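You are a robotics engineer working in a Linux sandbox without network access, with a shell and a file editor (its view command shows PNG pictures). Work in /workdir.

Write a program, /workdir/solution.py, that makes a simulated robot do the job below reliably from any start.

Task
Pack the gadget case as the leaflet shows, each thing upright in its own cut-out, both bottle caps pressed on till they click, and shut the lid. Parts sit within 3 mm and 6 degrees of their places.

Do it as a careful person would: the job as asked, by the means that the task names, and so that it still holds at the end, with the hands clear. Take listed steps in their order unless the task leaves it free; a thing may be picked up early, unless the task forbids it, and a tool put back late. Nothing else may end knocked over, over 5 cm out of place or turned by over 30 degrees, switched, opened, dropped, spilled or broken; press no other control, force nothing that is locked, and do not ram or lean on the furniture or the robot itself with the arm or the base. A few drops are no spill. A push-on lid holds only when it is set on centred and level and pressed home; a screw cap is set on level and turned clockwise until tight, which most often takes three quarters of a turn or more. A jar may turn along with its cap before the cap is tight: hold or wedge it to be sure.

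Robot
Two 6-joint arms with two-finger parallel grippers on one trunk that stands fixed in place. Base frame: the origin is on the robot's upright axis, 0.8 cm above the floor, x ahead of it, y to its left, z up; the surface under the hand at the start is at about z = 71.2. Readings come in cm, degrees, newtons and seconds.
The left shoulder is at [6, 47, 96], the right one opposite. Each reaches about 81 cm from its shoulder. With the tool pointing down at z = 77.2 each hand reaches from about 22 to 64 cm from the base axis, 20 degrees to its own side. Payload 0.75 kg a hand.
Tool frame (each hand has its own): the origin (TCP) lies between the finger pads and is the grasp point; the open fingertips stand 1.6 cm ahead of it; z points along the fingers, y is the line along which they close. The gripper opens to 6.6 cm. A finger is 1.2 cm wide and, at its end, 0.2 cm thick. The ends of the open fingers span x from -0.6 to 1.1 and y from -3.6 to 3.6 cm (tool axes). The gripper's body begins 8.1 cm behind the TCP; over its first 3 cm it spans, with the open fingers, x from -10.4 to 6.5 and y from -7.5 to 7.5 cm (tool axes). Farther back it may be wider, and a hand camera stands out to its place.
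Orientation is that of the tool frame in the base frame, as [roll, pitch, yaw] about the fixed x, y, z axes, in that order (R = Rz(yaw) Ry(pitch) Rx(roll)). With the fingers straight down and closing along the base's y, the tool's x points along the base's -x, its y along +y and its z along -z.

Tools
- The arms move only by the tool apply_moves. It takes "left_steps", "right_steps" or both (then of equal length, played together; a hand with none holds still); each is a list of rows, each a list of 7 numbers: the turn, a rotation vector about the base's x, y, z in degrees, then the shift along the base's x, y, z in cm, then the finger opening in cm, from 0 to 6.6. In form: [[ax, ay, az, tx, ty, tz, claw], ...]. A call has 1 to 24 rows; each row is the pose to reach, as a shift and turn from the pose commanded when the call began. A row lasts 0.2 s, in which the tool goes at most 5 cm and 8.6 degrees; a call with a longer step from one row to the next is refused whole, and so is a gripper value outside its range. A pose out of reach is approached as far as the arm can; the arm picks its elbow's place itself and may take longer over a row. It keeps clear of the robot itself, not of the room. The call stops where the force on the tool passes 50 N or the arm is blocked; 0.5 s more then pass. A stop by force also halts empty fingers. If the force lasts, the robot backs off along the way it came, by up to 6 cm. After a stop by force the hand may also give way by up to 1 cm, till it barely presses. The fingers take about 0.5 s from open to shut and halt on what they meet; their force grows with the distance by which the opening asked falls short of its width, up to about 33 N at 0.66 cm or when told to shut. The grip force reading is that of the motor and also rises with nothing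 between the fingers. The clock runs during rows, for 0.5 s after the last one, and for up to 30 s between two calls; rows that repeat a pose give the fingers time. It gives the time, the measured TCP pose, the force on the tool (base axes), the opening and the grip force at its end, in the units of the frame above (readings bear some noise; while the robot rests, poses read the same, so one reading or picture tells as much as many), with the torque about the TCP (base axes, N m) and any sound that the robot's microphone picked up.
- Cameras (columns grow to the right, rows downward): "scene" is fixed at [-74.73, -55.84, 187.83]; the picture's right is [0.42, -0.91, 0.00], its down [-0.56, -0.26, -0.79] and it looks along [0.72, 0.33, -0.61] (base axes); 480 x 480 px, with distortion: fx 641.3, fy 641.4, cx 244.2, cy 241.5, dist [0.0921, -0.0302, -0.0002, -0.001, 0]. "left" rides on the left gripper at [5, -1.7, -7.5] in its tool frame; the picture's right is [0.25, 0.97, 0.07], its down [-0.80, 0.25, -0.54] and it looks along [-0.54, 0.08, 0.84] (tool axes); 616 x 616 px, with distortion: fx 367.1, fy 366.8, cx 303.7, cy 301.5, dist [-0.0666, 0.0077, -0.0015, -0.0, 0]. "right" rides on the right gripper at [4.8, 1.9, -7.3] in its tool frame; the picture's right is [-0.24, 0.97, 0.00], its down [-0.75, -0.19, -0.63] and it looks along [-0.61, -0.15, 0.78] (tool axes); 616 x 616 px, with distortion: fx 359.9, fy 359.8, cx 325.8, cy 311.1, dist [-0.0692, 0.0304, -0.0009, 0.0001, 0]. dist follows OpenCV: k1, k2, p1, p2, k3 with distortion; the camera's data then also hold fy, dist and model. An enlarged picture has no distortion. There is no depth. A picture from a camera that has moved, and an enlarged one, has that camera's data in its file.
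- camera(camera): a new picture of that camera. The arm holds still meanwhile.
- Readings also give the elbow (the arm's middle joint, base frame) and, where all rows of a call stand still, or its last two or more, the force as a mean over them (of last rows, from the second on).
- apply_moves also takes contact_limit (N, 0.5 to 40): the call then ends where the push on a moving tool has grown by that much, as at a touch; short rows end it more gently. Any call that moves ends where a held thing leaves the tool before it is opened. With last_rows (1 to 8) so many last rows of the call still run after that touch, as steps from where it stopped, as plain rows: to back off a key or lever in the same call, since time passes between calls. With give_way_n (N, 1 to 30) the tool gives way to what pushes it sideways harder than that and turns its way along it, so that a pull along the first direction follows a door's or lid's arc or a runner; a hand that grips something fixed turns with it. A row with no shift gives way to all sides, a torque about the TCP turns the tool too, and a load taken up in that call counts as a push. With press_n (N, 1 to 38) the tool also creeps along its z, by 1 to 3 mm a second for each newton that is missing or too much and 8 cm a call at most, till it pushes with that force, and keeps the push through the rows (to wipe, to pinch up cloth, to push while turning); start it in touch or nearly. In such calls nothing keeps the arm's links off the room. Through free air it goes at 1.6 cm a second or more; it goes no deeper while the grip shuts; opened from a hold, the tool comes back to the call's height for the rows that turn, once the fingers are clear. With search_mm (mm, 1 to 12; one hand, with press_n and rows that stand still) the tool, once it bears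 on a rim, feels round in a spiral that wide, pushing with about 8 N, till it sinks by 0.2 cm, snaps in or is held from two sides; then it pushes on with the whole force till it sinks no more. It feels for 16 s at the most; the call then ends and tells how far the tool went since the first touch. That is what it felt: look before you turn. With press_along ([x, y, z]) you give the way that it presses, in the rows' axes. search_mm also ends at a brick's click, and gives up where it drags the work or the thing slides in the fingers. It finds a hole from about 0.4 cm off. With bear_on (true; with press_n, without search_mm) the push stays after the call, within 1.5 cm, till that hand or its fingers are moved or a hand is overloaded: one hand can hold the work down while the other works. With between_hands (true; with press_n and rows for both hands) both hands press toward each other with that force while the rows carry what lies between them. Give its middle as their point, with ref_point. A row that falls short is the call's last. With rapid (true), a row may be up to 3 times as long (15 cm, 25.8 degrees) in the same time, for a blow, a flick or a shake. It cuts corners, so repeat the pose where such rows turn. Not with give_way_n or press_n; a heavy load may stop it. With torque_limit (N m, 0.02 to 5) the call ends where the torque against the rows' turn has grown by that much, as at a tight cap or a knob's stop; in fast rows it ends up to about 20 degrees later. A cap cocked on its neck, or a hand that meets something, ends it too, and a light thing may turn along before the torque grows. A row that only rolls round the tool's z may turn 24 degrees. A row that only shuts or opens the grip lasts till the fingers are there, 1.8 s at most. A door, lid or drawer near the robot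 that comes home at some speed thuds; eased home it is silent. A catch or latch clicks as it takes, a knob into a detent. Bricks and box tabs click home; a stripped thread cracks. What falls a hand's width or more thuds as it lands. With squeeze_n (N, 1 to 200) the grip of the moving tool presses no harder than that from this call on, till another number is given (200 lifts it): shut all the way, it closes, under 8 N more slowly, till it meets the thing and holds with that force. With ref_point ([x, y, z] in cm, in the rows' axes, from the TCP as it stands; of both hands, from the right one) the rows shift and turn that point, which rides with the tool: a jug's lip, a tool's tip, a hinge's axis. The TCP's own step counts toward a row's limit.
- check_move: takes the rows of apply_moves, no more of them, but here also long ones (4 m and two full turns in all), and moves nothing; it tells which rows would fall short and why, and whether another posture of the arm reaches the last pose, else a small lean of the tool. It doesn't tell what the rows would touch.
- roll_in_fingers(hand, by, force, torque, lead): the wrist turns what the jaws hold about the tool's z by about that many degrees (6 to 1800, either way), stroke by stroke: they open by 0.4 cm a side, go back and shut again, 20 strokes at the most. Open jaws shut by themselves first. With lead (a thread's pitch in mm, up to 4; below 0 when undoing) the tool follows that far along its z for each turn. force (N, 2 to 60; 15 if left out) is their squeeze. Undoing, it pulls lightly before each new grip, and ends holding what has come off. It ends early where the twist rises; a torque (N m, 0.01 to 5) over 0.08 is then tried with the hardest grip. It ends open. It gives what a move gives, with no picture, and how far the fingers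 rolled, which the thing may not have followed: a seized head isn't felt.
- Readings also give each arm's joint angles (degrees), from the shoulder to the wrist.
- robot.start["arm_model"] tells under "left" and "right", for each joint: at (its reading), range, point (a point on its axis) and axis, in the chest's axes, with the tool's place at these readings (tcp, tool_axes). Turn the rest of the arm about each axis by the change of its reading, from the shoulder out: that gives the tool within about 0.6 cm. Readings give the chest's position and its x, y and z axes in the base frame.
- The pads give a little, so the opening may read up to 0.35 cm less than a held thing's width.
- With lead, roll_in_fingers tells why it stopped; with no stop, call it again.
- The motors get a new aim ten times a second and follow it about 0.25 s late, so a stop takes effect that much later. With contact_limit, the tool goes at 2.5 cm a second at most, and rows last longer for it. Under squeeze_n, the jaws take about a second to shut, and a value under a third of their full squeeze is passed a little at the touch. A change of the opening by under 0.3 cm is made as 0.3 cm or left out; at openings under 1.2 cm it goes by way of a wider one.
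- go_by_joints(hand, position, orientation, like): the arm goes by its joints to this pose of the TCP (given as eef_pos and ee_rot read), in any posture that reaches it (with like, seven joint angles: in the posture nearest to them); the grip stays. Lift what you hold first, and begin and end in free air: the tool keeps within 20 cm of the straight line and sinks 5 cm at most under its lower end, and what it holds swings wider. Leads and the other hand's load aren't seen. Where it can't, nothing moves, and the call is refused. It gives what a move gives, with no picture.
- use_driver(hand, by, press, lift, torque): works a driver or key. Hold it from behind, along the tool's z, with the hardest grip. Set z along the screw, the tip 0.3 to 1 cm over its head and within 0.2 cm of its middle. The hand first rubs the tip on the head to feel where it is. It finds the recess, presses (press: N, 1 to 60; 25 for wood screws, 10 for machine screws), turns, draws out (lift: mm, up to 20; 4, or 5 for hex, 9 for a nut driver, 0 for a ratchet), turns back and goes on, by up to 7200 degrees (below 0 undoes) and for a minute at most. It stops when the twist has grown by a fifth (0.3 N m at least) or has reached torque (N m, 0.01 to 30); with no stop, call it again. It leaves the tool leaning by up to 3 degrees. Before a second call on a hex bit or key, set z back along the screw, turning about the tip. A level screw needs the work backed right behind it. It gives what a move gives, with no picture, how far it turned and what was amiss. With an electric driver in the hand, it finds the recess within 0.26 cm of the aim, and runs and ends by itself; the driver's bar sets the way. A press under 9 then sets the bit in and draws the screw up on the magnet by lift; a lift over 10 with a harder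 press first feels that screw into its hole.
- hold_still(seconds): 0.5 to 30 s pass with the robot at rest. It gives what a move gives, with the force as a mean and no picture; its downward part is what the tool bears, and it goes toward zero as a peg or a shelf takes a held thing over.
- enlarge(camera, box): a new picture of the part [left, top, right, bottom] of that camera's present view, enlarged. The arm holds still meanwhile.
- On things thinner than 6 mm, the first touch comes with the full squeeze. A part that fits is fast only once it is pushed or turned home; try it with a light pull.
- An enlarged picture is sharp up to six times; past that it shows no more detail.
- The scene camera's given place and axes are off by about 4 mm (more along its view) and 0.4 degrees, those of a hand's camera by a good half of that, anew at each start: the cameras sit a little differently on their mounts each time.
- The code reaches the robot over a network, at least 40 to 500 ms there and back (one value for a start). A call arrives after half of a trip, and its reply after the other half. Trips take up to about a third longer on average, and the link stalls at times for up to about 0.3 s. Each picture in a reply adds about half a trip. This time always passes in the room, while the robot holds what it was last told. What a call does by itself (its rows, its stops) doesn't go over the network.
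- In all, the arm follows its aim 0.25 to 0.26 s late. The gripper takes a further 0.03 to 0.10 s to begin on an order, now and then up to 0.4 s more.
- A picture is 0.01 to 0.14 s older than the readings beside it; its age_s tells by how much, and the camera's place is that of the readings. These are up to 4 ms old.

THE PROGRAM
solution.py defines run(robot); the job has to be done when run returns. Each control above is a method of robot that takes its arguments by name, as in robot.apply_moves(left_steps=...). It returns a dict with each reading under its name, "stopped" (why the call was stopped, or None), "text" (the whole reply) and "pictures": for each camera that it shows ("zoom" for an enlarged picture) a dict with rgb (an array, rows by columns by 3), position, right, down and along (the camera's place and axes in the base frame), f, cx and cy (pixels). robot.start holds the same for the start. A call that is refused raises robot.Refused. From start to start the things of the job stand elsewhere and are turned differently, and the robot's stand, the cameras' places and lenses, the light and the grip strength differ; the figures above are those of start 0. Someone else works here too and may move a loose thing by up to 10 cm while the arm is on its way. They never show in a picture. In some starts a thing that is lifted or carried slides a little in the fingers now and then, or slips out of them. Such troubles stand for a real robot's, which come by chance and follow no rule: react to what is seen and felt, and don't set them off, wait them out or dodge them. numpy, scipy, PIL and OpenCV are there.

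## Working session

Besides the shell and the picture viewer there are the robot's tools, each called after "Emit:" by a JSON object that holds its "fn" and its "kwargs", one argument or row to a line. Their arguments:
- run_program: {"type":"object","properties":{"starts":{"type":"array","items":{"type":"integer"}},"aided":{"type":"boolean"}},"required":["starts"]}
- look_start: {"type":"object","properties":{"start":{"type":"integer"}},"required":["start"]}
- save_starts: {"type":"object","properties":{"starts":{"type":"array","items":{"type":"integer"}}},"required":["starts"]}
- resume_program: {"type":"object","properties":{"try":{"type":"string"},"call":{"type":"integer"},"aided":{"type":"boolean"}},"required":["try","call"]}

Start 0 reads:
t: 0.0
left_eef_pos: [36.4, 20.53, 101.57]
left_ee_rot: [179.1, -1.0, 179.9]
left_wrist_force: [0.3, -0.1, -0.7]
left_torque: [-0.06, -0.02, -0.01]
left_grip_width: 6.6
left_grasp_force: 0.1
left_joint angles: [41.1, 9.7, 0.0, 86.1, 0.0, 85.6, 40.9]
left_elbow: [14.21, 39.79, 124.6]
right_eef_pos: [28.43, -4.08, 92.72]
right_ee_rot: [-178.8, -0.6, -179.6]
right_wrist_force: [0.0, 0.1, 0.1]
right_torque: [0.05, -0.01, 0.01]
right_grip_width: 6.6
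right_grasp_force: 0.0
right_joint angles: [62.4, 28.8, 0.0, 74.2, 0.0, 78.4, 62.0]
right_elbow: [15.09, -29.6, 119.38]
chest position: [-0.0, 0.0, 96.0]
chest axes: [[1.0, 0.0002, 0.0], [-0.0002, 1.0, 0.0], [0.0, 0.0, 1.0]]
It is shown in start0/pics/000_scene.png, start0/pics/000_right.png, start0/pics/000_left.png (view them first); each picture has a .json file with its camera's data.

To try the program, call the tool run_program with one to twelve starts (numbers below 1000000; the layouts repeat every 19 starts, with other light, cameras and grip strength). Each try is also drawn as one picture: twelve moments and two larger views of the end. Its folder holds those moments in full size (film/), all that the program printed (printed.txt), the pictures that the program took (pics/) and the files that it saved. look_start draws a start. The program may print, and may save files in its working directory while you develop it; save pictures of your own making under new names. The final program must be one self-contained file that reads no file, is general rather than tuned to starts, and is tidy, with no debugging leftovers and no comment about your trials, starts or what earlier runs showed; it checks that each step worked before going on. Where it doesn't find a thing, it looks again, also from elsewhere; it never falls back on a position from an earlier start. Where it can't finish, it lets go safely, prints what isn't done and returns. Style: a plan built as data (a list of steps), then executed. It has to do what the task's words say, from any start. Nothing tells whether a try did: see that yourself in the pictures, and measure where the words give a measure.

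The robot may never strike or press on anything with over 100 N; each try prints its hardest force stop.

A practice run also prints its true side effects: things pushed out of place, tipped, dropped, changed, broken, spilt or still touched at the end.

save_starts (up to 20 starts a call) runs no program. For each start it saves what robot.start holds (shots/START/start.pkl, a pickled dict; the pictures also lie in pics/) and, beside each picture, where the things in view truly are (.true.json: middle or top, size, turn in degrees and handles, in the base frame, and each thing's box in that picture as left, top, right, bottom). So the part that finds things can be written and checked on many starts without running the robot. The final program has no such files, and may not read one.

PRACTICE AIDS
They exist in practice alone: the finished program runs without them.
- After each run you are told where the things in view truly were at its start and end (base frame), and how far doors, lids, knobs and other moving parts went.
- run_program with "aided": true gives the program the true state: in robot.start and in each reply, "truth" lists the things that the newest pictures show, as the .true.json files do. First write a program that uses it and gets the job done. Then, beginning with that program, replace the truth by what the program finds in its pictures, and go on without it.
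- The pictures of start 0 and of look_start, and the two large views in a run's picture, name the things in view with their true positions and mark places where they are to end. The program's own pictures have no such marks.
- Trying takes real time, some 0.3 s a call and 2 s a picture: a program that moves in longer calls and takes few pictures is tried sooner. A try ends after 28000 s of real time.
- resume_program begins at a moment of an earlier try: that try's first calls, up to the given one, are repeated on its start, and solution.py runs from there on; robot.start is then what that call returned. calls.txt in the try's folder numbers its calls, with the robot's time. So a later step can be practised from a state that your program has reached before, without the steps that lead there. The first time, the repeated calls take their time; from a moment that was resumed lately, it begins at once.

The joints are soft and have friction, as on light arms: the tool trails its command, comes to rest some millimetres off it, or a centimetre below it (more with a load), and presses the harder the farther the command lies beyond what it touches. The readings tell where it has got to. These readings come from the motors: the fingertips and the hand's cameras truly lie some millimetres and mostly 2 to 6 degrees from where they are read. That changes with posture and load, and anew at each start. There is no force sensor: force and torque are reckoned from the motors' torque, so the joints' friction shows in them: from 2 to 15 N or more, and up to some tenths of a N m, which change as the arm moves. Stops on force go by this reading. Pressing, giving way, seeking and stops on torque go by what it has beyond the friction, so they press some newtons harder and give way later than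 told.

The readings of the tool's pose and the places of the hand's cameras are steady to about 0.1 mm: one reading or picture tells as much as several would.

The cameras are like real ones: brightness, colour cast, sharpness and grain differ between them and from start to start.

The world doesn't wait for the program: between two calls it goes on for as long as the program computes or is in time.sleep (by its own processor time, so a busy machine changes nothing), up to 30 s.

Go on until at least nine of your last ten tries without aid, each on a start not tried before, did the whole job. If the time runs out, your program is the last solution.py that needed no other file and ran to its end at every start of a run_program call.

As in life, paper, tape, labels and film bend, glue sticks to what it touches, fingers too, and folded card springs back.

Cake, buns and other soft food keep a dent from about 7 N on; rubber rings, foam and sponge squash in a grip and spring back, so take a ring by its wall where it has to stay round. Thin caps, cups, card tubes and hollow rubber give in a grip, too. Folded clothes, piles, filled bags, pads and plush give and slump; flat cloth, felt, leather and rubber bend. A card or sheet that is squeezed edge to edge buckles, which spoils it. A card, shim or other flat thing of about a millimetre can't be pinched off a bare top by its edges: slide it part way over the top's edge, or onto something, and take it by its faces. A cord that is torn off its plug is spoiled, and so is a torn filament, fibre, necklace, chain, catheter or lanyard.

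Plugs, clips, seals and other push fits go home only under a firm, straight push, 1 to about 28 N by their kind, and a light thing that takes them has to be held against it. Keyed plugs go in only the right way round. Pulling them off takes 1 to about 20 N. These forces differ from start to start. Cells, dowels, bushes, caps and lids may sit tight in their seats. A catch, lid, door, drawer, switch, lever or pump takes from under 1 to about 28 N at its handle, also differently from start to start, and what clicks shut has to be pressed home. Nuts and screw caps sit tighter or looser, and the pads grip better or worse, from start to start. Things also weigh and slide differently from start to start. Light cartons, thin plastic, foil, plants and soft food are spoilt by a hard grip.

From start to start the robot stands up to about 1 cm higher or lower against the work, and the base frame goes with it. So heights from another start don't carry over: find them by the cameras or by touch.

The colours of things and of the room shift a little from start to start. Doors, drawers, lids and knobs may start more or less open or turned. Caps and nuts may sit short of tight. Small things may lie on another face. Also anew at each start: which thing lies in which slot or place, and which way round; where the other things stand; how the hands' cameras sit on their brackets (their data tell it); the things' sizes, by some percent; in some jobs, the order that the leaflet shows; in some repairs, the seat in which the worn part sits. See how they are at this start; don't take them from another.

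```bash
cd /workdir; ls -laR . | head -50; cat start0/pics/*.json; nproc; free -g; python3 -V; pip list 2>/dev/null | head -80
```

```text
.:
total 16
drwxr-xr-x  4 agent agent 4096 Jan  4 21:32 .
drwxr-xr-x 22 root  root  4096 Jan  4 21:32 ..
drwxr-xr-x  2 agent agent 4096 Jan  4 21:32 pics
drwxr-xr-x  3 agent agent 4096 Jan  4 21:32 start0

./pics:
total 8
drwxr-xr-x 2 agent agent 4096 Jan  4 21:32 .
drwxr-xr-x 4 agent agent 4096 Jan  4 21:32 ..

./start0:
total 12
drwxr-xr-x 3 agent agent 4096 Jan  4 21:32 .
drwxr-xr-x 4 agent agent 4096 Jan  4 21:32 ..
drwxr-xr-x 2 agent agent 4096 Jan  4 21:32 pics

./start0/pics:
total 1404
drwxr-xr-x 2 agent agent   4096 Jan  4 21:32 .
drwxr-xr-x 3 agent agent   4096 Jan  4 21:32 ..
-rw-r--r-- 1 agent agent    270 Jan  1  1970 000_left.json
-rw-r--r-- 1 agent agent 551624 Jan  1  1970 000_left.png
-rw-r--r-- 1 agent agent    276 Jan  1  1970 000_right.json
-rw-r--r-- 1 agent agent 479632 Jan  1  1970 000_right.png
-rw-r--r-- 1 agent agent    277 Jan  1  1970 000_scene.json
-rw-r--r-- 1 agent agent 380898 Jan  1  1970 000_scene.png
{"position": [31.51, 18.61, 109.12], "right": [-0.249, 0.9672, -0.0504], "down": [0.8117, 0.2368, 0.534], "along": [0.5284, 0.092, -0.844], "f": 367.1, "cx": 303.7, "cy": 301.5, "fy": 366.8, "dist": [-0.0666, 0.0077, -0.0015, -0.0, 0], "model": "radial", "age_s": 0.037}{"position": [23.63, -2.0, 100.07], "right": [0.2371, 0.9713, -0.0206], "down": [0.7614, -0.1726, 0.6248], "along": [0.6034, -0.1639, -0.7805], "f": 359.9, "cx": 325.8, "cy": 311.1, "fy": 359.8, "dist": [-0.0692, 0.0304, -0.0009, 0.0001, 0], "model": "radial", "age_s": 0.028}{"position": [-74.73, -55.84, 187.83], "right": [0.4187, -0.9081, 0.0], "down": [-0.5578, -0.2572, -0.7891], "along": [0.7166, 0.3304, -0.6142], "f": 641.3, "cx": 244.2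, "cy": 241.5, "fy": 641.4, "dist": [0.0921, -0.0302, -0.0002, -0.001, 0], "model": "radial", "age_s": 0.047}2
               total        used        free      shared  buff/cache   available
Mem:               3           0           3           0           0           3
Swap:              0           0           0
Python 3.13.15
```

View /workdir/start0/pics/000_scene.png

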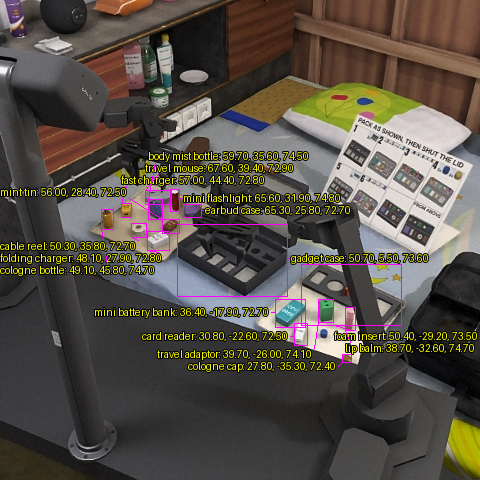

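View /workdir/start0/pics/000_right.png

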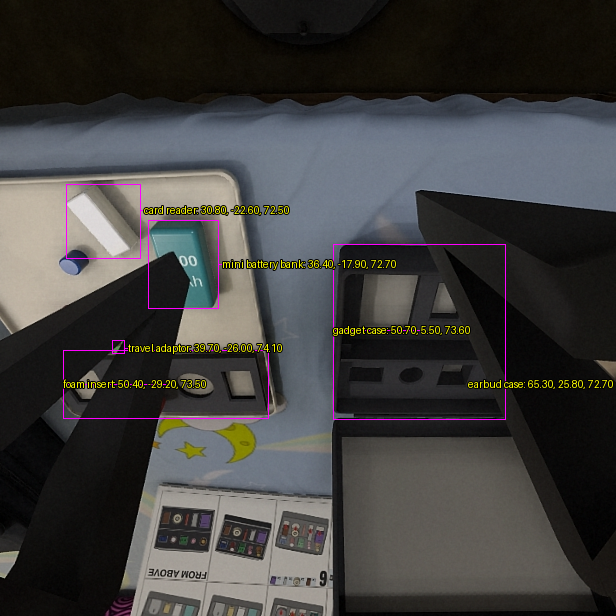

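View /workdir/start0/pics/000_left.png

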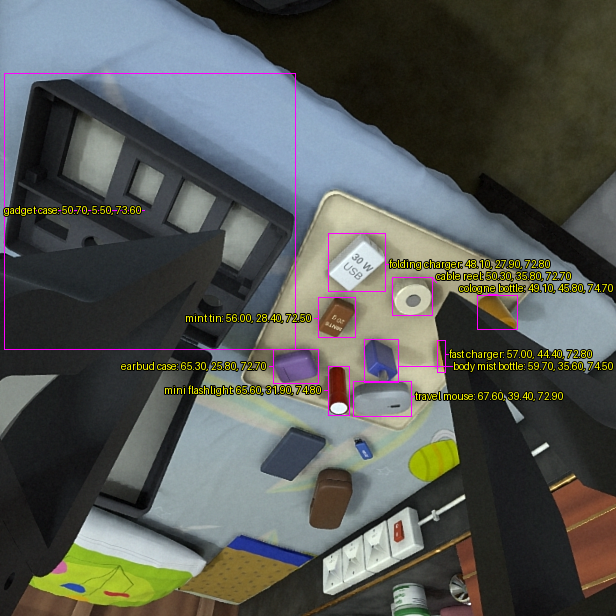

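Emit:
{"fn": "save_starts", "kwargs": {
  "starts": [0,1,2,3,4,5,6,7,8,9,10,11,12,13,14,15,16,17,18,19]
}}

```text
shots/0: start.pkl, pics/000_scene.true.json, pics/000_right.true.json, pics/000_left.true.json
shots/1: start.pkl, pics/000_scene.true.json, pics/000_right.true.json, pics/000_left.true.json
shots/2: start.pkl, pics/000_scene.true.json, pics/000_right.true.json, pics/000_left.true.json
shots/3: start.pkl, pics/000_scene.true.json, pics/000_right.true.json, pics/000_left.true.json
shots/4: start.pkl, pics/000_scene.true.json, pics/000_right.true.json, pics/000_left.true.json
shots/5: start.pkl, pics/000_scene.true.json, pics/000_right.true.json, pics/000_left.true.json
shots/6: start.pkl, pics/000_scene.true.json, pics/000_right.true.json, pics/000_left.true.json
shots/7: start.pkl, pics/000_scene.true.json, pics/000_right.true.json, pics/000_left.true.json
shots/8: start.pkl, pics/000_scene.true.json, pics/000_right.true.json, pics/000_left.true.json
shots/9: start.pkl, pics/000_scene.true.json, pics/000_right.true.json, pics/000_left.true.json
shots/10: start.pkl, pics/000_scene.true.json, pics/000_right.true.json, pics/000_left.true.json
shots/11: start.pkl, pics/000_scene.true.json, pics/000_right.true.json, pics/000_left.true.json
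shots/12: start.pkl, pics/000_scene.true.json, pics/000_right.true.json, pics/000_left.true.json
shots/13: start.pkl, pics/000_scene.true.json, pics/000_right.true.json, pics/000_left.true.json
shots/14: start.pkl, pics/000_scene.true.json, pics/000_right.true.json, pics/000_left.true.json
shots/15: start.pkl, pics/000_scene.true.json, pics/000_right.true.json, pics/000_left.true.json
shots/16: start.pkl, pics/000_scene.true.json, pics/000_right.true.json, pics/000_left.true.json
shots/17: start.pkl, pics/000_scene.true.json, pics/000_right.true.json, pics/000_left.true.json
shots/18: start.pkl, pics/000_scene.true.json, pics/000_right.true.json, pics/000_left.true.json
shots/19: start.pkl, pics/000_scene.true.json, pics/000_right.true.json, pics/000_left.true.json
```

```bash
cd /workdir; ls -R shots | head -40; python3 -c "
import numpy, scipy, cv2, PIL; print(numpy.__version__, scipy.__version__, cv2.__version__, PIL.__version__)"; python3 -m pip list 2>/dev/null; ls $(python3 -c "import numpy,os;print(os.path.dirname(os.path.dirname(numpy.__file__)))"); which gcc g++ cc clang; lscpu | head -30
```

```text
shots:
0
1
10
11
12
13
14
15
16
17
18
19
2
3
4
5
6
7
8
9

shots/0:
pics
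start.pkl

shots/0/pics:
000_left.json
000_left.png
000_left.true.json
000_right.json
000_right.png
000_right.true.json
000_scene.json
000_scene.png
000_scene.true.json

shots/1:
pics
start.pkl
2.3.5 1.16.1 4.12.0 12.3.0
OpenGL
PIL
__pycache__
absl
absl_py-2.2.2.dist-info
etils
etils-1.12.0.dist-info
fsspec
fsspec-2024.12.0.dist-info
glfw
glfw-2.10.0.dist-info
importlib_resources
importlib_resources-6.4.4.dist-info
mujoco
mujoco-3.10.0.dist-info
mujoco.libs
numpy
numpy-2.3.5.dist-info
numpy.libs
pillow-12.3.0.dist-info
pillow.libs
pyopengl-3.1.10.dist-info
scipy
scipy-1.16.1.dist-info
scipy.libs
typing_extensions-4.15.0.dist-info
typing_extensions.py
zipp
zipp-3.21.0.dist-infowhich: no gcc in (/usr/local/sbin:/usr/local/bin:/usr/sbin:/usr/bin:/sbin:/bin)
which: no g++ in (/usr/local/sbin:/usr/local/bin:/usr/sbin:/usr/bin:/sbin:/bin)
which: no cc in (/usr/local/sbin:/usr/local/bin:/usr/sbin:/usr/bin:/sbin:/bin)
which: no clang in (/usr/local/sbin:/usr/local/bin:/usr/sbin:/usr/bin:/sbin:/bin)
bash: lscpu: command not found
```

```bash
cd /workdir; cat shots/0/pics/000_scene.true.json; echo; python3 -c "
import pickle
d=pickle.load(open('shots/0/start.pkl','rb'))
for k,v in d.items():
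    if k=='pictures':
        for c,p in v.items(): print(c,{a:(b if a!='rgb' else b.shape) for a,b in p.items()})
    else: print(k,':',v)
"
```

```text
{"time_s": 0.0, "things": [{"name": "gadget case", "centre": [50.7, 5.5, 73.6], "size": [25.7, 18.4, 4.8], "yaw": -106.0, "tilt": 0, "foot_top_z": [71.2, 76.0], "box": [177, 224, 287, 296]}, {"name": "foam insert", "centre": [50.4, -29.2, 73.5], "size": [24.8, 9.4, 3.8], "yaw": 77.0, "tilt": 0, "foot_top_z": [71.6, 75.4], "box": [301, 264, 401, 325]}, {"name": "mini battery bank", "centre": [36.4, -17.9, 72.7], "size": [4.0, 8.1, 2.3], "yaw": 75.0, "tilt": 0, "foot_top_z": [71.6, 73.9], "box": [275, 299, 305, 327]}, {"name": "folding charger", "centre": [48.1, 27.9, 72.8], "size": [3.5, 5.6, 2.5], "yaw": 65.0, "tilt": 0, "foot_top_z": [71.6, 74.1], "box": [147, 231, 169, 250]}, {"name": "fast charger", "centre": [57.0, 44.4, 72.8], "size": [2.7, 4.0, 2.5], "yaw": -58.0, "tilt": 0, "foot_top_z": [71.6, 74.1], "box": [121, 203, 131, 217]}, {"name": "travel mouse", "centre": [67.6, 39.4, 72.9], "size": [5.0, 8.1, 2.7], "yaw": 24.0, "tilt": 0, "foot_top_z": [71.6, 74.3], "box": [145, 190, 171, 204]}, {"name": "cologne bottle", "centre": [49.1, 45.8, 74.7], "size": [2.9, 2.9, 6.2], "yaw": -40.0, "tilt": 0, "foot_top_z": [71.6, 77.8], "box": [101, 209, 113, 229]}, {"name": "lip balm", "centre": [38.7, -32.6, 74.7], "size": [1.8, 1.8, 6.3], "yaw": 17.0, "tilt": 0, "foot_top_z": [71.6, 77.9], "box": [345, 307, 355, 330]}, {"name": "travel adaptor", "centre": [39.7, -26.0, 74.1], "size": [3.1, 3.1, 5.0], "yaw": 37.0, "tilt": 0, "foot_top_z": [71.6, 76.6], "box": [318, 299, 333, 322]}, {"name": "mini flashlight", "centre": [65.6, 31.9, 74.8], "size": [2.6, 2.6, 6.5], "yaw": 80.0, "tilt": 0, "foot_top_z": [71.6, 78.1], "box": [170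, 189, 179, 211]}, {"name": "body mist bottle", "centre": [59.7, 35.6, 74.5], "size": [3.5, 2.1, 5.9], "yaw": 74.0, "tilt": 0, "foot_top_z": [71.6, 77.5], "box": [148, 199, 162, 219]}, {"name": "earbud case", "centre": [65.3, 25.8, 72.7], "size": [4.2, 5.6, 2.3], "yaw": -145.0, "tilt": 0, "foot_top_z": [71.6, 73.9], "box": [183, 204, 201, 217]}, {"name": "card reader", "centre": [30.8, -22.6, 72.5], "size": [2.1, 5.4, 1.9], "yaw": -81.0, "tilt": 0, "foot_top_z": [71.6, 73.5], "box": [294, 323, 307, 345]}, {"name": "cable reel", "centre": [50.3, 35.8, 72.7], "size": [4.2, 4.2, 2.2], "yaw": -65.0, "tilt": 0, "foot_top_z": [71.6, 73.7], "box": [131, 223, 146, 237]}, {"name": "mint tin", "centre": [56.0, 28.4, 72.5], "size": [2.9, 4.8, 1.9], "yaw": -100.0, "tilt": 0, "foot_top_z": [71.6, 73.5], "box": [162, 219, 179, 233]}, {"name": "cologne cap", "centre": [27.8, -35.3, 72.4], "size": [2.1, 2.1, 1.6], "yaw": 114.0, "tilt": 0, "foot_top_z": [71.6, 73.2], "box": [342, 354, 351, 362]}]}
stopped : None
text : t: 0.0
left_eef_pos: [36.4, 20.53, 101.57]
left_ee_rot: [179.1, -1.0, 179.9]
left_wrist_force: [0.3, -0.1, -0.7]
left_torque: [-0.06, -0.02, -0.01]
left_grip_width: 6.6
left_grasp_force: 0.1
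left_joint angles: [41.1, 9.7, 0.0, 86.1, 0.0, 85.6, 40.9]
left_elbow: [14.21, 39.79, 124.6]
right_eef_pos: [28.43, -4.08, 92.72]
right_ee_rot: [-178.8, -0.6, -179.6]
right_wrist_force: [0.0, 0.1, 0.1]
right_torque: [0.05, -0.01, 0.01]
right_grip_width: 6.6
right_grasp_force: 0.0
right_joint angles: [62.4, 28.8, 0.0, 74.2, 0.0, 78.4, 62.0]
right_elbow: [15.09, -29.6, 119.38]
chest position: [-0.0, 0.0, 96.0]
chest axes: [[1.0, 0.0002, 0.0], [-0.0002, 1.0, 0.0], [0.0, 0.0, 1.0]]
t : 0.0
left_eef_pos : [36.4, 20.53, 101.57]
left_ee_rot : [179.1, -1.0, 179.9]
left_wrist_force : [0.3, -0.1, -0.7]
left_torque : [-0.06, -0.02, -0.01]
left_grip_width : 6.6
left_grasp_force : 0.1
left_joint angles : [41.1, 9.7, 0.0, 86.1, 0.0, 85.6, 40.9]
left_elbow : [14.21, 39.79, 124.6]
right_eef_pos : [28.43, -4.08, 92.72]
right_ee_rot : [-178.8, -0.6, -179.6]
right_wrist_force : [0.0, 0.1, 0.1]
right_torque : [0.05, -0.01, 0.01]
right_grip_width : 6.6
right_grasp_force : 0.0
right_joint angles : [62.4, 28.8, 0.0, 74.2, 0.0, 78.4, 62.0]
right_elbow : [15.09, -29.6, 119.38]
chest position : [-0.0, 0.0, 96.0]
chest axes : [[1.0, 0.0002, 0.0], [-0.0002, 1.0, 0.0], [0.0, 0.0, 1.0]]
scene {'position': array([-74.73, -55.84, 187.83]), 'right': array([ 0.4187, -0.9081,  0.    ]), 'down': array([-0.5578, -0.2572, -0.7891]), 'along': array([ 0.7166,  0.3304, -0.6142]), 'f': 641.3, 'cx': 244.2, 'cy': 241.5, 'fy': 641.4, 'dist': array([ 0.0921, -0.0302, -0.0002, -0.001 ,  0.    ]), 'model': 'radial', 'age_s': 0.047, 'rgb': (480, 480, 3)}
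right {'position': array([ 23.63,  -2.  , 100.07]), 'right': array([ 0.2371,  0.9713, -0.0206]), 'down': array([ 0.7614, -0.1726,  0.6248]), 'along': array([ 0.6034, -0.1639, -0.7805]), 'f': 359.9, 'cx': 325.8, 'cy': 311.1, 'fy': 359.8, 'dist': array([-0.0692,  0.0304, -0.0009,  0.0001,  0.    ]), 'model': 'radial', 'age_s': 0.028, 'rgb': (616, 616, 3)}
left {'position': array([ 31.51,  18.61, 109.12]), 'right': array([-0.249 ,  0.9672, -0.0504]), 'down': array([0.8117, 0.2368, 0.534 ]), 'along': array([ 0.5284,  0.092 , -0.844 ]), 'f': 367.1, 'cx': 303.7, 'cy': 301.5, 'fy': 366.8, 'dist': array([-0.0666,  0.0077, -0.0015, -0.    ,  0.    ]), 'model': 'radial', 'age_s': 0.037, 'rgb': (616, 616, 3)}
arm_model : {'left': {'at': [41.09, 9.73, 0.0, 86.05, -0.05, 85.58, 40.93], 'range': [[-175.0, 175.0], [-104.0, 70.0], [0.0, 0.0], [2.0, 178.0], [-175.0, 175.0], [-105.0, 126.0], [-175.0, 175.0]], 'point': [[6.0, 47.0, -4.8], [6.0, 47.0, 0.0], [6.0, 47.0, 0.0], [14.25, 39.81, 28.56], [29.24, 26.73, 26.55], [36.74, 20.19, 25.54], [36.56, 20.36, 15.07]], 'axis': [[0.0, 0.0, -1.0], [0.6572, 0.7537, 0.0], [0.0, 0.0, 0.0], [0.6572, 0.7537, 0.0], [-0.7499, 0.6539, 0.1008], [0.6573, 0.7537, 0.0009], [0.0174, -0.0163, 0.9997]], 'slides': [False, False, False, False, False, False, False], 'tcp': [36.4, 20.52, 5.57], 'tool_axes': [[-0.9999, 0.0019, 0.0167], [0.0021, 0.9999, 0.0163], [-0.0166, 0.0163, -0.9997]]}, 'right': {'at': [62.42, 28.79, 0.0, 74.18, 0.02, 78.43, 61.99], 'range': [[-175.0, 175.0], [-104.0, 70.0], [0.0, 0.0], [2.0, 178.0], [-175.0, 175.0], [-105.0, 126.0], [-175.0, 175.0]], 'point': [[6.0, -47.0, -4.81], [6.0, -47.0, 0.0], [6.0, -47.0, 0.0], [15.1, -29.57, 23.43], [24.13, -12.29, 18.94], [28.64, -3.66, 16.69], [28.52, -3.88, 6.22]], 'axis': [[0.0, 0.0, 1.0], [-0.8864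, 0.463, 0.0], [0.0, 0.0, 0.0], [-0.8864, 0.463, 0.0], [0.4512, 0.8638, -0.2244], [-0.8863, 0.4631, 0.0004], [-0.0116, -0.0214, -0.9997]], 'slides': [False, False, False, False, False, False, False], 'tcp': [28.41, -4.08, -3.28], 'tool_axes': [[-0.9999, -0.0065, 0.011], [-0.0067, 0.9997, -0.0214], [-0.0109, -0.0214, -0.9997]]}}
```

Emit:
{"fn": "look_start", "kwargs": {
  "start": 1
}}

```text
t: 0.0
left_eef_pos: [45.1, 35.19, 101.65]
left_ee_rot: [179.6, -1.1, 179.9]
left_wrist_force: [0.2, 0.8, -0.7]
left_torque: [-0.06, -0.02, -0.01]
left_grip_width: 6.61
left_grasp_force: 0.0
left_joint angles: [16.8, 10.6, 0.0, 84.7, -0.1, 85.9, 16.7]
left_elbow: [16.92, 43.71, 124.4]
right_eef_pos: [27.84, -7.46, 102.5]
right_ee_rot: [-178.7, -0.6, -179.7]
right_wrist_force: [-1.0, -0.4, -0.3]
right_torque: [0.04, 0.02, 0.0]
right_grip_width: 6.61
right_grasp_force: 0.2
right_joint angles: [61.1, 19.6, 0.0, 70.0, 0.0, 91.8, 60.7]
right_elbow: [13.61, -33.32, 122.28]
chest position: [-0.01, -0.01, 96.01]
chest axes: [[1.0, -0.0003, 0.0], [0.0003, 1.0, 0.0], [0.0, 0.0, 1.0]]
pictures: runs/002_start1/pics/000_scene.png, runs/002_start1/pics/000_right.png, runs/002_start1/pics/000_left.png
```

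```bash
cd /workdir; mkdir -p tmp; cat > util.py <<'E'
import numpy as np, cv2, json, glob, pickle
from PIL import Image
def mont(ims, cols, out, scale=1):
    ims=[np.array(Image.open(i).convert('RGB')) if isinstance(i,str) else i for i in ims]
    ims=[np.dstack([i]*3) if i.ndim==2 else i for i in ims]
    if scale!=1: ims=[cv2.resize(i,None,fx=scale,fy=scale,interpolation=cv2.INTER_CUBIC if scale>1 else cv2.INTER_AREA) for i in ims]
    h=max(i.shape[0] for i in ims); w=max(i.shape[1] for i in ims)
    rows=(len(ims)+cols-1)//cols
    M=np.zeros((rows*h,cols*w,3),np.uint8)
    for k,i in enumerate(ims): M[k//cols*h:k//cols*h+i.shape[0],k%cols*w:k%cols*w+i.shape[1]]=i
    Image.fromarray(M).save(out)
E
python3 -c "
from util import *
mont([f'shots/{i}/pics/000_scene.png' for i in range(12)],4,'tmp/a.png')
mont([f'shots/{i}/pics/000_scene.png' for i in range(12,20)],4,'tmp/b.png')
from collections import defaultdict
D=defaultdict(list)
for i in range(20):
    T={}
    for c in ['scene','left','right']:
        for t in json.load(open(f'shots/{i}/pics/000_{c}.true.json'))['things']: T[t['name']]=t
    for n,t in T.items(): D[n].append((i,t))
for n,L in D.items():
    S=np.array([t['size'] for i,t in L]); C=np.array([t['centre'] for i,t in L])
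    print(n,len(L),S.min(0),S.max(0),C.min(0),C.max(0),set(t['tilt'] for i,t in L), set(k for i,t in L for k in t))
for n in ['gadget case','foam insert']:
    for i,t in D[n]: print(i,t['centre'],t['size'],t['yaw'],t['foot_top_z'])
"
```

```text
gadget case 20 [24.9 17.8  4.6] [26.8 19.2  5. ] [41.2 -9.6 73.6] [51.8 12.2 75.3] {0} {'size', 'foot_top_z', 'tilt', 'name', 'centre', 'yaw', 'box'}
foam insert 20 [24.   9.1  3.7] [25.8  9.8  4. ] [ 49.5 -42.   73.5] [ 63.7 -11.8  75.2] {0} {'size', 'foot_top_z', 'tilt', 'name', 'centre', 'yaw', 'box'}
mini battery bank 20 [3.9 7.8 2.2] [4.2 8.4 2.4] [ 34.7 -32.   72.7] [ 46.6 -10.7  74.5] {0} {'size', 'foot_top_z', 'tilt', 'name', 'centre', 'yaw', 'box'}
folding charger 20 [3.3 5.4 2.4] [3.6 5.8 2.6] [31.7 12.2 72.8] [48.1 34.5 74.6] {0} {'size', 'foot_top_z', 'tilt', 'name', 'centre', 'yaw', 'box'}
fast charger 20 [2.6 3.9 2.4] [2.8 4.2 2.6] [34.2 30.5 72.8] [57.7 51.4 74.6] {0} {'size', 'foot_top_z', 'tilt', 'name', 'centre', 'yaw'}
travel mouse 20 [4.8 7.8 2.6] [5.2 8.4 2.8] [45.5 30.4 72.9] [67.6 51.4 74.7] {0} {'size', 'foot_top_z', 'tilt', 'name', 'centre', 'yaw'}
cologne bottle 20 [2.8 2.8 6. ] [3.  3.  6.5] [ 29.  -41.8  74.7] [58.5 45.8 76.4] {0} {'size', 'foot_top_z', 'tilt', 'name', 'centre', 'yaw', 'box'}
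lip balm 20 [1.8 1.8 6.1] [1.9 1.9 6.6] [ 37.2 -46.3  74.7] [ 58.  -21.7  76.4] {0} {'size', 'foot_top_z', 'tilt', 'name', 'centre', 'yaw', 'box'}
travel adaptor 20 [3.  3.  4.8] [3.2 3.2 5.2] [ 25.7 -38.1  74.1] [51.5 49.7 75.8] {0} {'size', 'foot_top_z', 'tilt', 'name', 'centre', 'yaw', 'box'}
mini flashlight 19 [2.5 2.5 6.3] [2.7 2.7 6.8] [ 31.2 -27.5  74.8] [68.  44.3 76.5] {0} {'size', 'foot_top_z', 'tilt', 'name', 'centre', 'yaw', 'box'}
body mist bottle 20 [3.3 2.  5.8] [3.6 2.2 6.2] [38.5 21.7 74.5] [59.7 44.7 76.3] {0} {'size', 'foot_top_z', 'tilt', 'name', 'centre', 'yaw', 'box'}
earbud case 20 [4.1 5.4 2.2] [4.4 5.8 2.4] [47.8 13.  72.7] [65.3 36.9 74.5] {0} {'size', 'foot_top_z', 'tilt', 'name', 'centre', 'yaw', 'box'}
card reader 20 [2.  5.2 1.9] [2.2 5.6 2. ] [ 30.4 -41.2  72.5] [ 47.3 -19.3  74.3] {0} {'size', 'foot_top_z', 'tilt', 'name', 'centre', 'yaw', 'box'}
cable reel 20 [4.1 4.1 2.1] [4.4 4.4 2.2] [30.  20.8 72.7] [50.3 42.  74.4] {0} {'size', 'foot_top_z', 'tilt', 'name', 'centre', 'yaw'}
mint tin 20 [2.8 4.6 1.9] [3. 5. 2.] [38.4 13.  72.5] [56.  37.  74.3] {0} {'size', 'foot_top_z', 'tilt', 'name', 'centre', 'yaw', 'box'}
cologne cap 20 [2.  2.  1.6] [2.2 2.2 1.7] [ 27.8 -52.9  72.4] [ 54.8 -26.2  74.1] {0} {'size', 'foot_top_z', 'tilt', 'name', 'centre', 'yaw', 'box'}
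mist cap 1 [1.8 1.8 1.6] [1.8 1.8 1.6] [ 40.4 -38.1  72.6] [ 40.4 -38.1  72.6] {0} {'size', 'foot_top_z', 'tilt', 'name', 'centre', 'yaw', 'box'}
0 [50.7, 5.5, 73.6] [25.7, 18.4, 4.8] -106.0 [71.2, 76.0]
1 [42.9, 2.0, 73.7] [25.8, 18.5, 4.8] -87.0 [71.3, 76.2]
2 [46.3, 5.3, 73.8] [24.9, 17.8, 4.6] -85.0 [71.5, 76.2]
3 [41.2, -9.6, 73.9] [25.2, 18.1, 4.7] -83.0 [71.5, 76.2]
4 [47.3, 3.5, 73.7] [26.7, 19.1, 5.0] -90.0 [71.2, 76.2]
5 [46.3, 1.4, 73.6] [26.0, 18.6, 4.9] -97.0 [71.2, 76.1]
6 [50.0, 2.8, 75.3] [25.3, 18.1, 4.7] -98.0 [72.9, 77.7]
7 [45.8, 6.9, 75.2] [26.0, 18.6, 4.8] -105.0 [72.7, 77.6]
8 [51.8, -7.1, 75.0] [25.1, 18.0, 4.7] -89.0 [72.7, 77.4]
9 [46.5, 5.9, 75.2] [26.8, 19.2, 5.0] -77.0 [72.7, 77.7]
10 [46.1, -8.2, 74.7] [25.0, 17.9, 4.7] -94.0 [72.4, 77.1]
11 [48.6, 9.9, 75.1] [25.1, 18.0, 4.7] -79.0 [72.8, 77.5]
12 [48.8, -1.5, 75.0] [25.8, 18.5, 4.8] -90.0 [72.6, 77.4]
13 [47.1, 0.0, 73.8] [26.6, 19.1, 5.0] -94.0 [71.3, 76.3]
14 [42.8, 0.6, 75.1] [25.5, 18.3, 4.8] -78.0 [72.8, 77.5]
15 [47.8, 0.9, 74.2] [26.1, 18.7, 4.9] -95.0 [71.7, 76.6]
16 [44.8, 5.4, 75.1] [26.5, 19.0, 4.9] -85.0 [72.6, 77.5]
17 [45.8, 4.1, 73.6] [25.3, 18.1, 4.7] -88.0 [71.3, 76.0]
18 [46.4, 12.2, 74.1] [25.3, 18.1, 4.7] -62.0 [71.8, 76.5]
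19 [50.7, 5.5, 73.6] [25.7, 18.4, 4.8] -106.0 [71.2, 76.0]
0 [50.4, -29.2, 73.5] [24.8, 9.4, 3.8] 77.0 [71.6, 75.4]
1 [54.8, -27.8, 73.7] [24.9, 9.5, 3.9] 95.0 [71.8, 75.6]
2 [61.5, -22.6, 73.8] [24.0, 9.1, 3.7] 98.0 [71.9, 75.6]
3 [49.7, -42.0, 73.8] [24.3, 9.3, 3.8] 87.0 [71.9, 75.7]
4 [51.7, -28.4, 73.6] [25.7, 9.8, 4.0] 86.0 [71.6, 75.6]
5 [56.4, -30.8, 73.6] [25.1, 9.6, 3.9] 90.0 [71.6, 75.5]
6 [62.1, -28.7, 75.2] [24.4, 9.3, 3.8] 91.0 [73.3, 77.1]
7 [50.9, -25.4, 75.1] [25.0, 9.5, 3.9] 82.0 [73.1, 77.0]
8 [61.0, -37.7, 74.9] [24.2, 9.2, 3.7] 104.0 [73.1, 76.8]
9 [63.7, -20.3, 75.1] [25.8, 9.8, 4.0] 111.0 [73.1, 77.1]
10 [59.0, -38.3, 74.7] [24.1, 9.2, 3.7] -85.0 [72.8, 76.6]
11 [62.0, -18.2, 75.1] [24.2, 9.2, 3.7] 100.0 [73.2, 76.9]
12 [54.6, -31.8, 74.9] [24.9, 9.5, 3.9] 78.0 [73.0, 76.9]
13 [50.3, -32.3, 73.7] [25.7, 9.8, 4.0] 83.0 [71.7, 75.7]
14 [52.7, -28.9, 75.1] [24.6, 9.4, 3.8] 93.0 [73.2, 77.0]
15 [49.5, -32.3, 74.1] [25.2, 9.6, 3.9] 85.0 [72.2, 76.0]
16 [57.5, -22.8, 75.0] [25.5, 9.7, 4.0] 98.0 [73.0, 76.9]
17 [57.9, -25.1, 73.5] [24.4, 9.3, 3.8] 95.0 [71.6, 75.4]
18 [62.1, -11.8, 74.1] [24.3, 9.3, 3.8] 128.0 [72.2, 75.9]
19 [50.4, -29.2, 73.5] [24.8, 9.4, 3.8] 77.0 [71.6, 75.4]
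```

View /workdir/tmp/a.png

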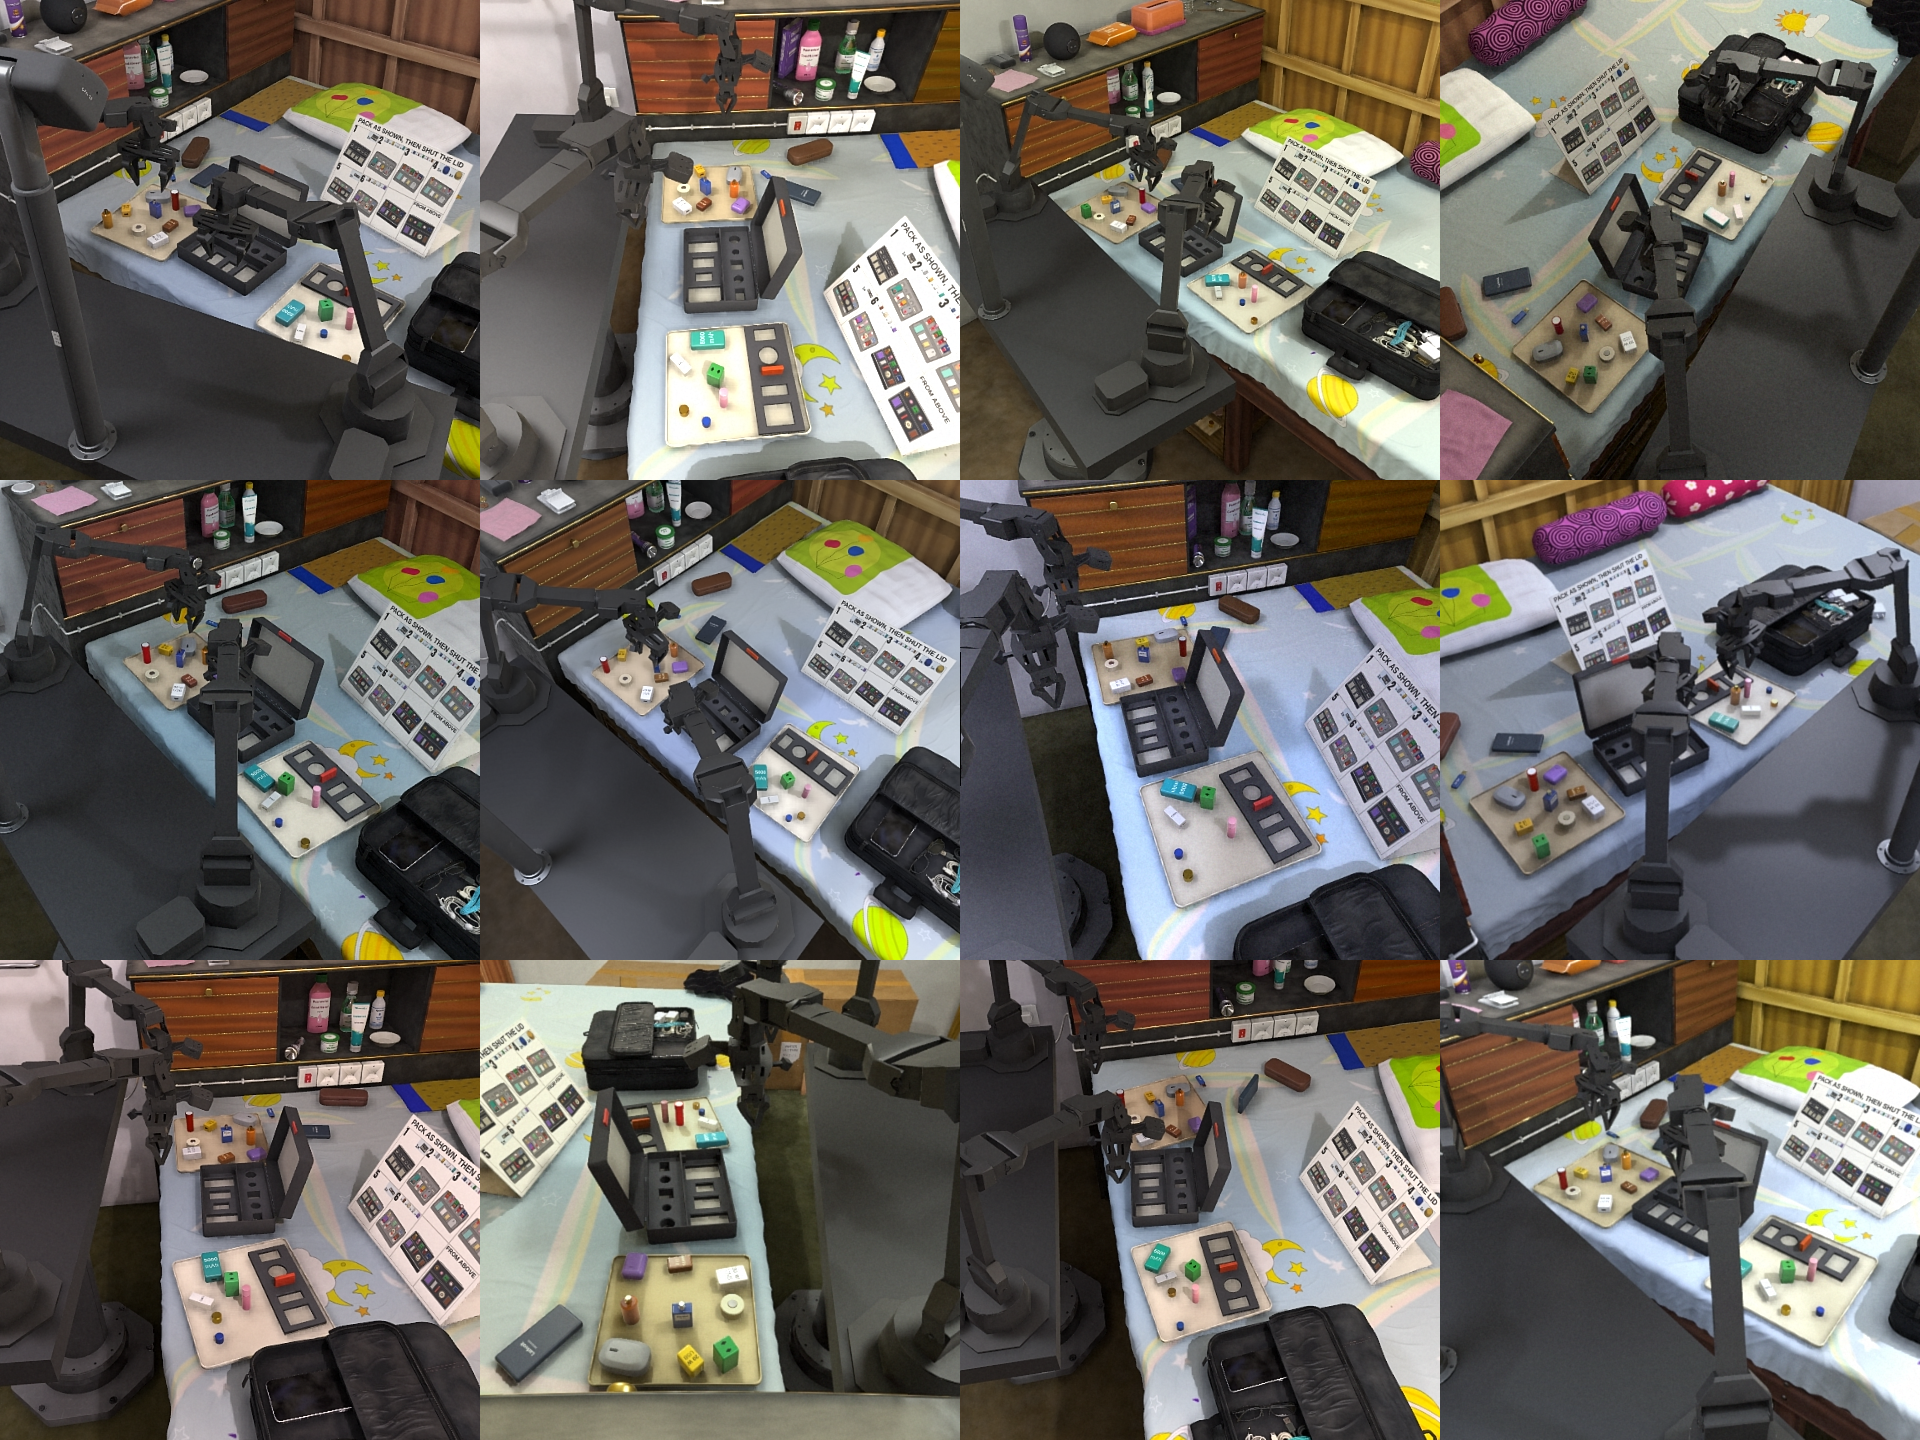

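```bash
cd /workdir; cat > solution.py <<'E'
import numpy as np, pickle, time
from scipy.spatial.transform import Rotation as Rot
def run(robot):
    print([k for k in dir(robot) if not k.startswith('_')])
    print(robot.start.get('truth'))
    r=robot.enlarge(camera='scene',box=[315,105,475,265])
    print(r['text']); print({k:v for k,v in r['pictures']['zoom'].items() if k!='rgb'}, r['pictures']['zoom']['rgb'].shape)
    print(list(r.keys()))
    robot.enlarge(camera='scene',box=[325,115,405,195])
    robot.enlarge(camera='scene',box=[390,135,470,215])
    robot.enlarge(camera='scene',box=[320,150,400,230])
    robot.enlarge(camera='scene',box=[370,175,450,255])
    r=robot.apply_moves(right_steps=[[0,-3*i,0,1.5*i,-1.5*i,1.0*i,6.6] for i in range(1,11)])
    print(r['text']); print(list(r.keys()), list(r['pictures']))
    r=robot.camera(camera='right')
    print(r['text']); print(list(r.keys()), list(r['pictures']))
    r=robot.enlarge(camera='right',box=[100,100,500,500])
    print({k:v for k,v in r['pictures']['zoom'].items() if k!='rgb'}, r['pictures']['zoom']['rgb'].shape)
    robot.enlarge(camera='scene',box=[170,150,320,300])
    robot.enlarge(camera='scene',box=[250,240,410,400])
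    robot.enlarge(camera='scene',box=[85,160,210,285])
E
```

```text
(no output)
```

Emit:
{"fn": "run_program", "kwargs": {
  "starts": [0],
  "aided": true
}}

```text
start 0: the program ran to its end; ended at 4 s after 11 calls; force stops 0; side effects: none; picture: runs/003_start0/film.png
truly, at the start (base frame, cm): gadget case middle [50.7, 5.5, 73.6], turned -106.0 degrees; foam insert middle [50.4, -29.2, 73.5], turned 77.0 degrees; mini battery bank middle [36.4, -17.9, 72.7], turned 75.0 degrees; folding charger middle [48.1, 27.9, 72.8], turned 65.0 degrees; fast charger middle [57.0, 44.4, 72.8], turned -58.0 degrees; travel mouse middle [67.6, 39.4, 72.9], turned 24.0 degrees; cologne bottle middle [49.1, 45.8, 74.7], turned -40.0 degrees; lip balm middle [38.7, -32.6, 74.7], turned 17.0 degrees; travel adaptor middle [39.7, -26.0, 74.1], turned 37.0 degrees; mini flashlight middle [65.6, 31.9, 74.8], turned 80.0 degrees; body mist bottle middle [59.7, 35.6, 74.5], turned 74.0 degrees; earbud case middle [65.3, 25.8, 72.7], turned -145.0 degrees; card reader middle [30.8, -22.6, 72.5], turned -81.0 degrees; cable reel middle [50.3, 35.8, 72.7], turned -65.0 degrees; mint tin middle [56.0, 28.4, 72.5], turned -100.0 degrees; cologne cap middle [27.8, -35.3, 72.4], turned 114.0 degrees
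truly, at the end (base frame, cm): gadget case middle [50.7, 5.5, 73.6], turned -106.0 degrees; foam insert middle [50.4, -29.2, 73.5], turned 77.0 degrees; mini battery bank middle [36.4, -17.9, 72.7], turned 75.0 degrees; folding charger middle [48.1, 27.9, 72.8], turned 65.0 degrees; fast charger middle [57.0, 44.4, 72.8], turned -58.0 degrees; travel mouse middle [67.6, 39.4, 72.9], turned 24.0 degrees; cologne bottle middle [49.1, 45.8, 74.7], turned -40.0 degrees; lip balm middle [38.7, -32.6, 74.7], turned 17.0 degrees; travel adaptor middle [39.7, -26.0, 74.1], turned 37.0 degrees; mini flashlight middle [65.6, 31.9, 74.8], turned 80.0 degrees; body mist bottle middle [59.7, 35.6, 74.5], turned 74.0 degrees; earbud case middle [65.3, 25.8, 72.7], turned -145.0 degrees; card reader middle [30.8, -22.6, 72.5], turned -81.0 degrees; cable reel middle [50.3, 35.8, 72.7], turned -65.0 degrees; mint tin middle [56.0, 28.4, 72.5], turned -100.0 degrees; cologne cap middle [27.8, -35.3, 72.4], turned 114.0 degrees
d case', 'centre': [65.3, 25.8, 72.7], 'size': [4.2, 5.6, 2.3], 'yaw': -145.0, 'tilt': 0, 'foot_top_z': [71.6, 73.9]}, {'name': 'card reader', 'centre': [30.8, -22.6, 72.5], 'size': [2.1, 5.4, 1.9], 'yaw': -81.0, 'tilt': 0, 'foot_top_z': [71.6, 73.5]}, {'name': 'cable reel', 'centre': [50.3, 35.8, 72.7], 'size': [4.2, 4.2, 2.2], 'yaw': -65.0, 'tilt': 0, 'foot_top_z': [71.6, 73.7]}, {'name': 'mint tin', 'centre': [56.0, 28.4, 72.5], 'size': [2.9, 4.8, 1.9], 'yaw': -100.0, 'tilt': 0, 'foot_top_z': [71.6, 73.5]}, {'name': 'cologne cap', 'centre': [27.8, -35.3, 72.4], 'size': [2.1, 2.1, 1.6], 'yaw': 114.0, 'tilt': 0, 'foot_top_z': [71.6, 73.2]}]
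3.01 times; it has an f, cx and cy of its own
{'position': array([-74.73, -55.84, 187.83]), 'right': array([ 0.4187, -0.9081,  0.    ]), 'down': array([-0.5578, -0.2572, -0.7891]), 'along': array([ 0.7166,  0.3304, -0.6142]), 'f': 1933.0, 'cx': -210.6, 'cy': 409.2, 'age_s': 0.05} (480, 480, 3)
['stopped', 'text', '3.01 times; it has an f, cx and cy of its own', 'truth', 'pictures']
t: 3.0
left_eef_pos: [36.36, 20.55, 101.57]
left_ee_rot: [179.0, -1.1, 179.9]
left_wrist_force: [-3.2, 2.2, -0.9]
left_torque: [-0.08, -0.07, -0.05]
left_grip_width: 6.6
left_grasp_force: 0.0
left_joint angles: [41.1, 9.7, 0.0, 86.1, -0.1, 85.7, 40.9]
left_elbow: [14.21, 39.79, 124.6]
right_eef_pos: [43.35, -18.63, 102.3]
right_ee_rot: [-178.7, 28.5, -179.4]
right_wrist_force: [6.1, 6.9, 1.0]
right_torque: [0.04, 0.11, -0.15]
right_grip_width: 6.6
right_grasp_force: 0.1
right_joint angles: [45.9, 8.7, 0.0, 90.7, -23.5, 62.7, 53.1]
right_elbow: [13.21, -39.5, 124.8]
right joints allow a turn about the tool's z of: [120.0, -220.0]
chest position: [-0.0, 0.0, 96.0]
chest axes: [[1.0, 0.0, 0.0], [0.0, 1.0, 0.0], [0.0, 0.0, 1.0]]
['stopped', 'text', 't', 'left_eef_pos', 'left_ee_rot', 'left_wrist_force', 'left_torque', 'left_grip_width', 'left_grasp_force', 'left_joint angles', 'left_elbow', 'right_eef_pos', 'right_ee_rot', 'right_wrist_force', 'right_torque', 'right_grip_width', 'right_grasp_force', 'right_joint angles', 'right_elbow', "right joints allow a turn about the tool's z of", 'chest position', 'chest axes', 'truth', 'pictures'] []
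taken
['stopped', 'text', 'taken', 'truth', 'pictures'] ['right']
{'position': array([ 35.61, -16.62, 106.4 ]), 'right': array([0.2115, 0.9724, 0.0993]), 'down': array([ 0.3622, -0.1723,  0.916 ]), 'along': array([ 0.9078, -0.1578, -0.3885]), 'f': 534.7, 'cx': 348.4, 'cy': 324.5, 'age_s': 0.04} (616, 616, 3)
```

```bash
cd /workdir; ls -R runs/003_start0; cat runs/003_start0/calls.txt; python3 -c "
from util import *
f=sorted(glob.glob('runs/003_start0/pics/*.png'));print(f)
mont([x for x in f if '/000_' not in x],4,'tmp/a.png')
"
```

```text
runs/003_start0:
calls.txt
film
film.png
pics
printed.txt
solution.py

runs/003_start0/film:
00_0s.png
01_0s.png
02_0s.png
03_0s.png
04_0s.png
05_0s.png
06_4s.png
07_4s.png
08_4s.png
09_4s.png
10_4s.png
11_4s.png

runs/003_start0/pics:
000_left.json
000_left.png
000_right.json
000_right.png
000_scene.json
000_scene.png
001_zoom.json
001_zoom.png
002_zoom.json
002_zoom.png
003_zoom.json
003_zoom.png
004_zoom.json
004_zoom.png
005_zoom.json
005_zoom.png
007_right.json
007_right.png
008_zoom.json
008_zoom.png
009_zoom.json
009_zoom.png
010_zoom.json
010_zoom.png
011_zoom.json
011_zoom.png
1 0.1 s enlarge
2 0.2 s enlarge
3 0.2 s enlarge
4 0.3 s enlarge
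5 0.4 s enlarge
6 3.0 s apply_moves
7 3.1 s camera
8 3.2 s enlarge
9 3.3 s enlarge
10 3.4 s enlarge
11 3.5 s enlarge
['runs/003_start0/pics/000_left.png', 'runs/003_start0/pics/000_right.png', 'runs/003_start0/pics/000_scene.png', 'runs/003_start0/pics/001_zoom.png', 'runs/003_start0/pics/002_zoom.png', 'runs/003_start0/pics/003_zoom.png', 'runs/003_start0/pics/004_zoom.png', 'runs/003_start0/pics/005_zoom.png', 'runs/003_start0/pics/007_right.png', 'runs/003_start0/pics/008_zoom.png', 'runs/003_start0/pics/009_zoom.png', 'runs/003_start0/pics/010_zoom.png', 'runs/003_start0/pics/011_zoom.png']
```

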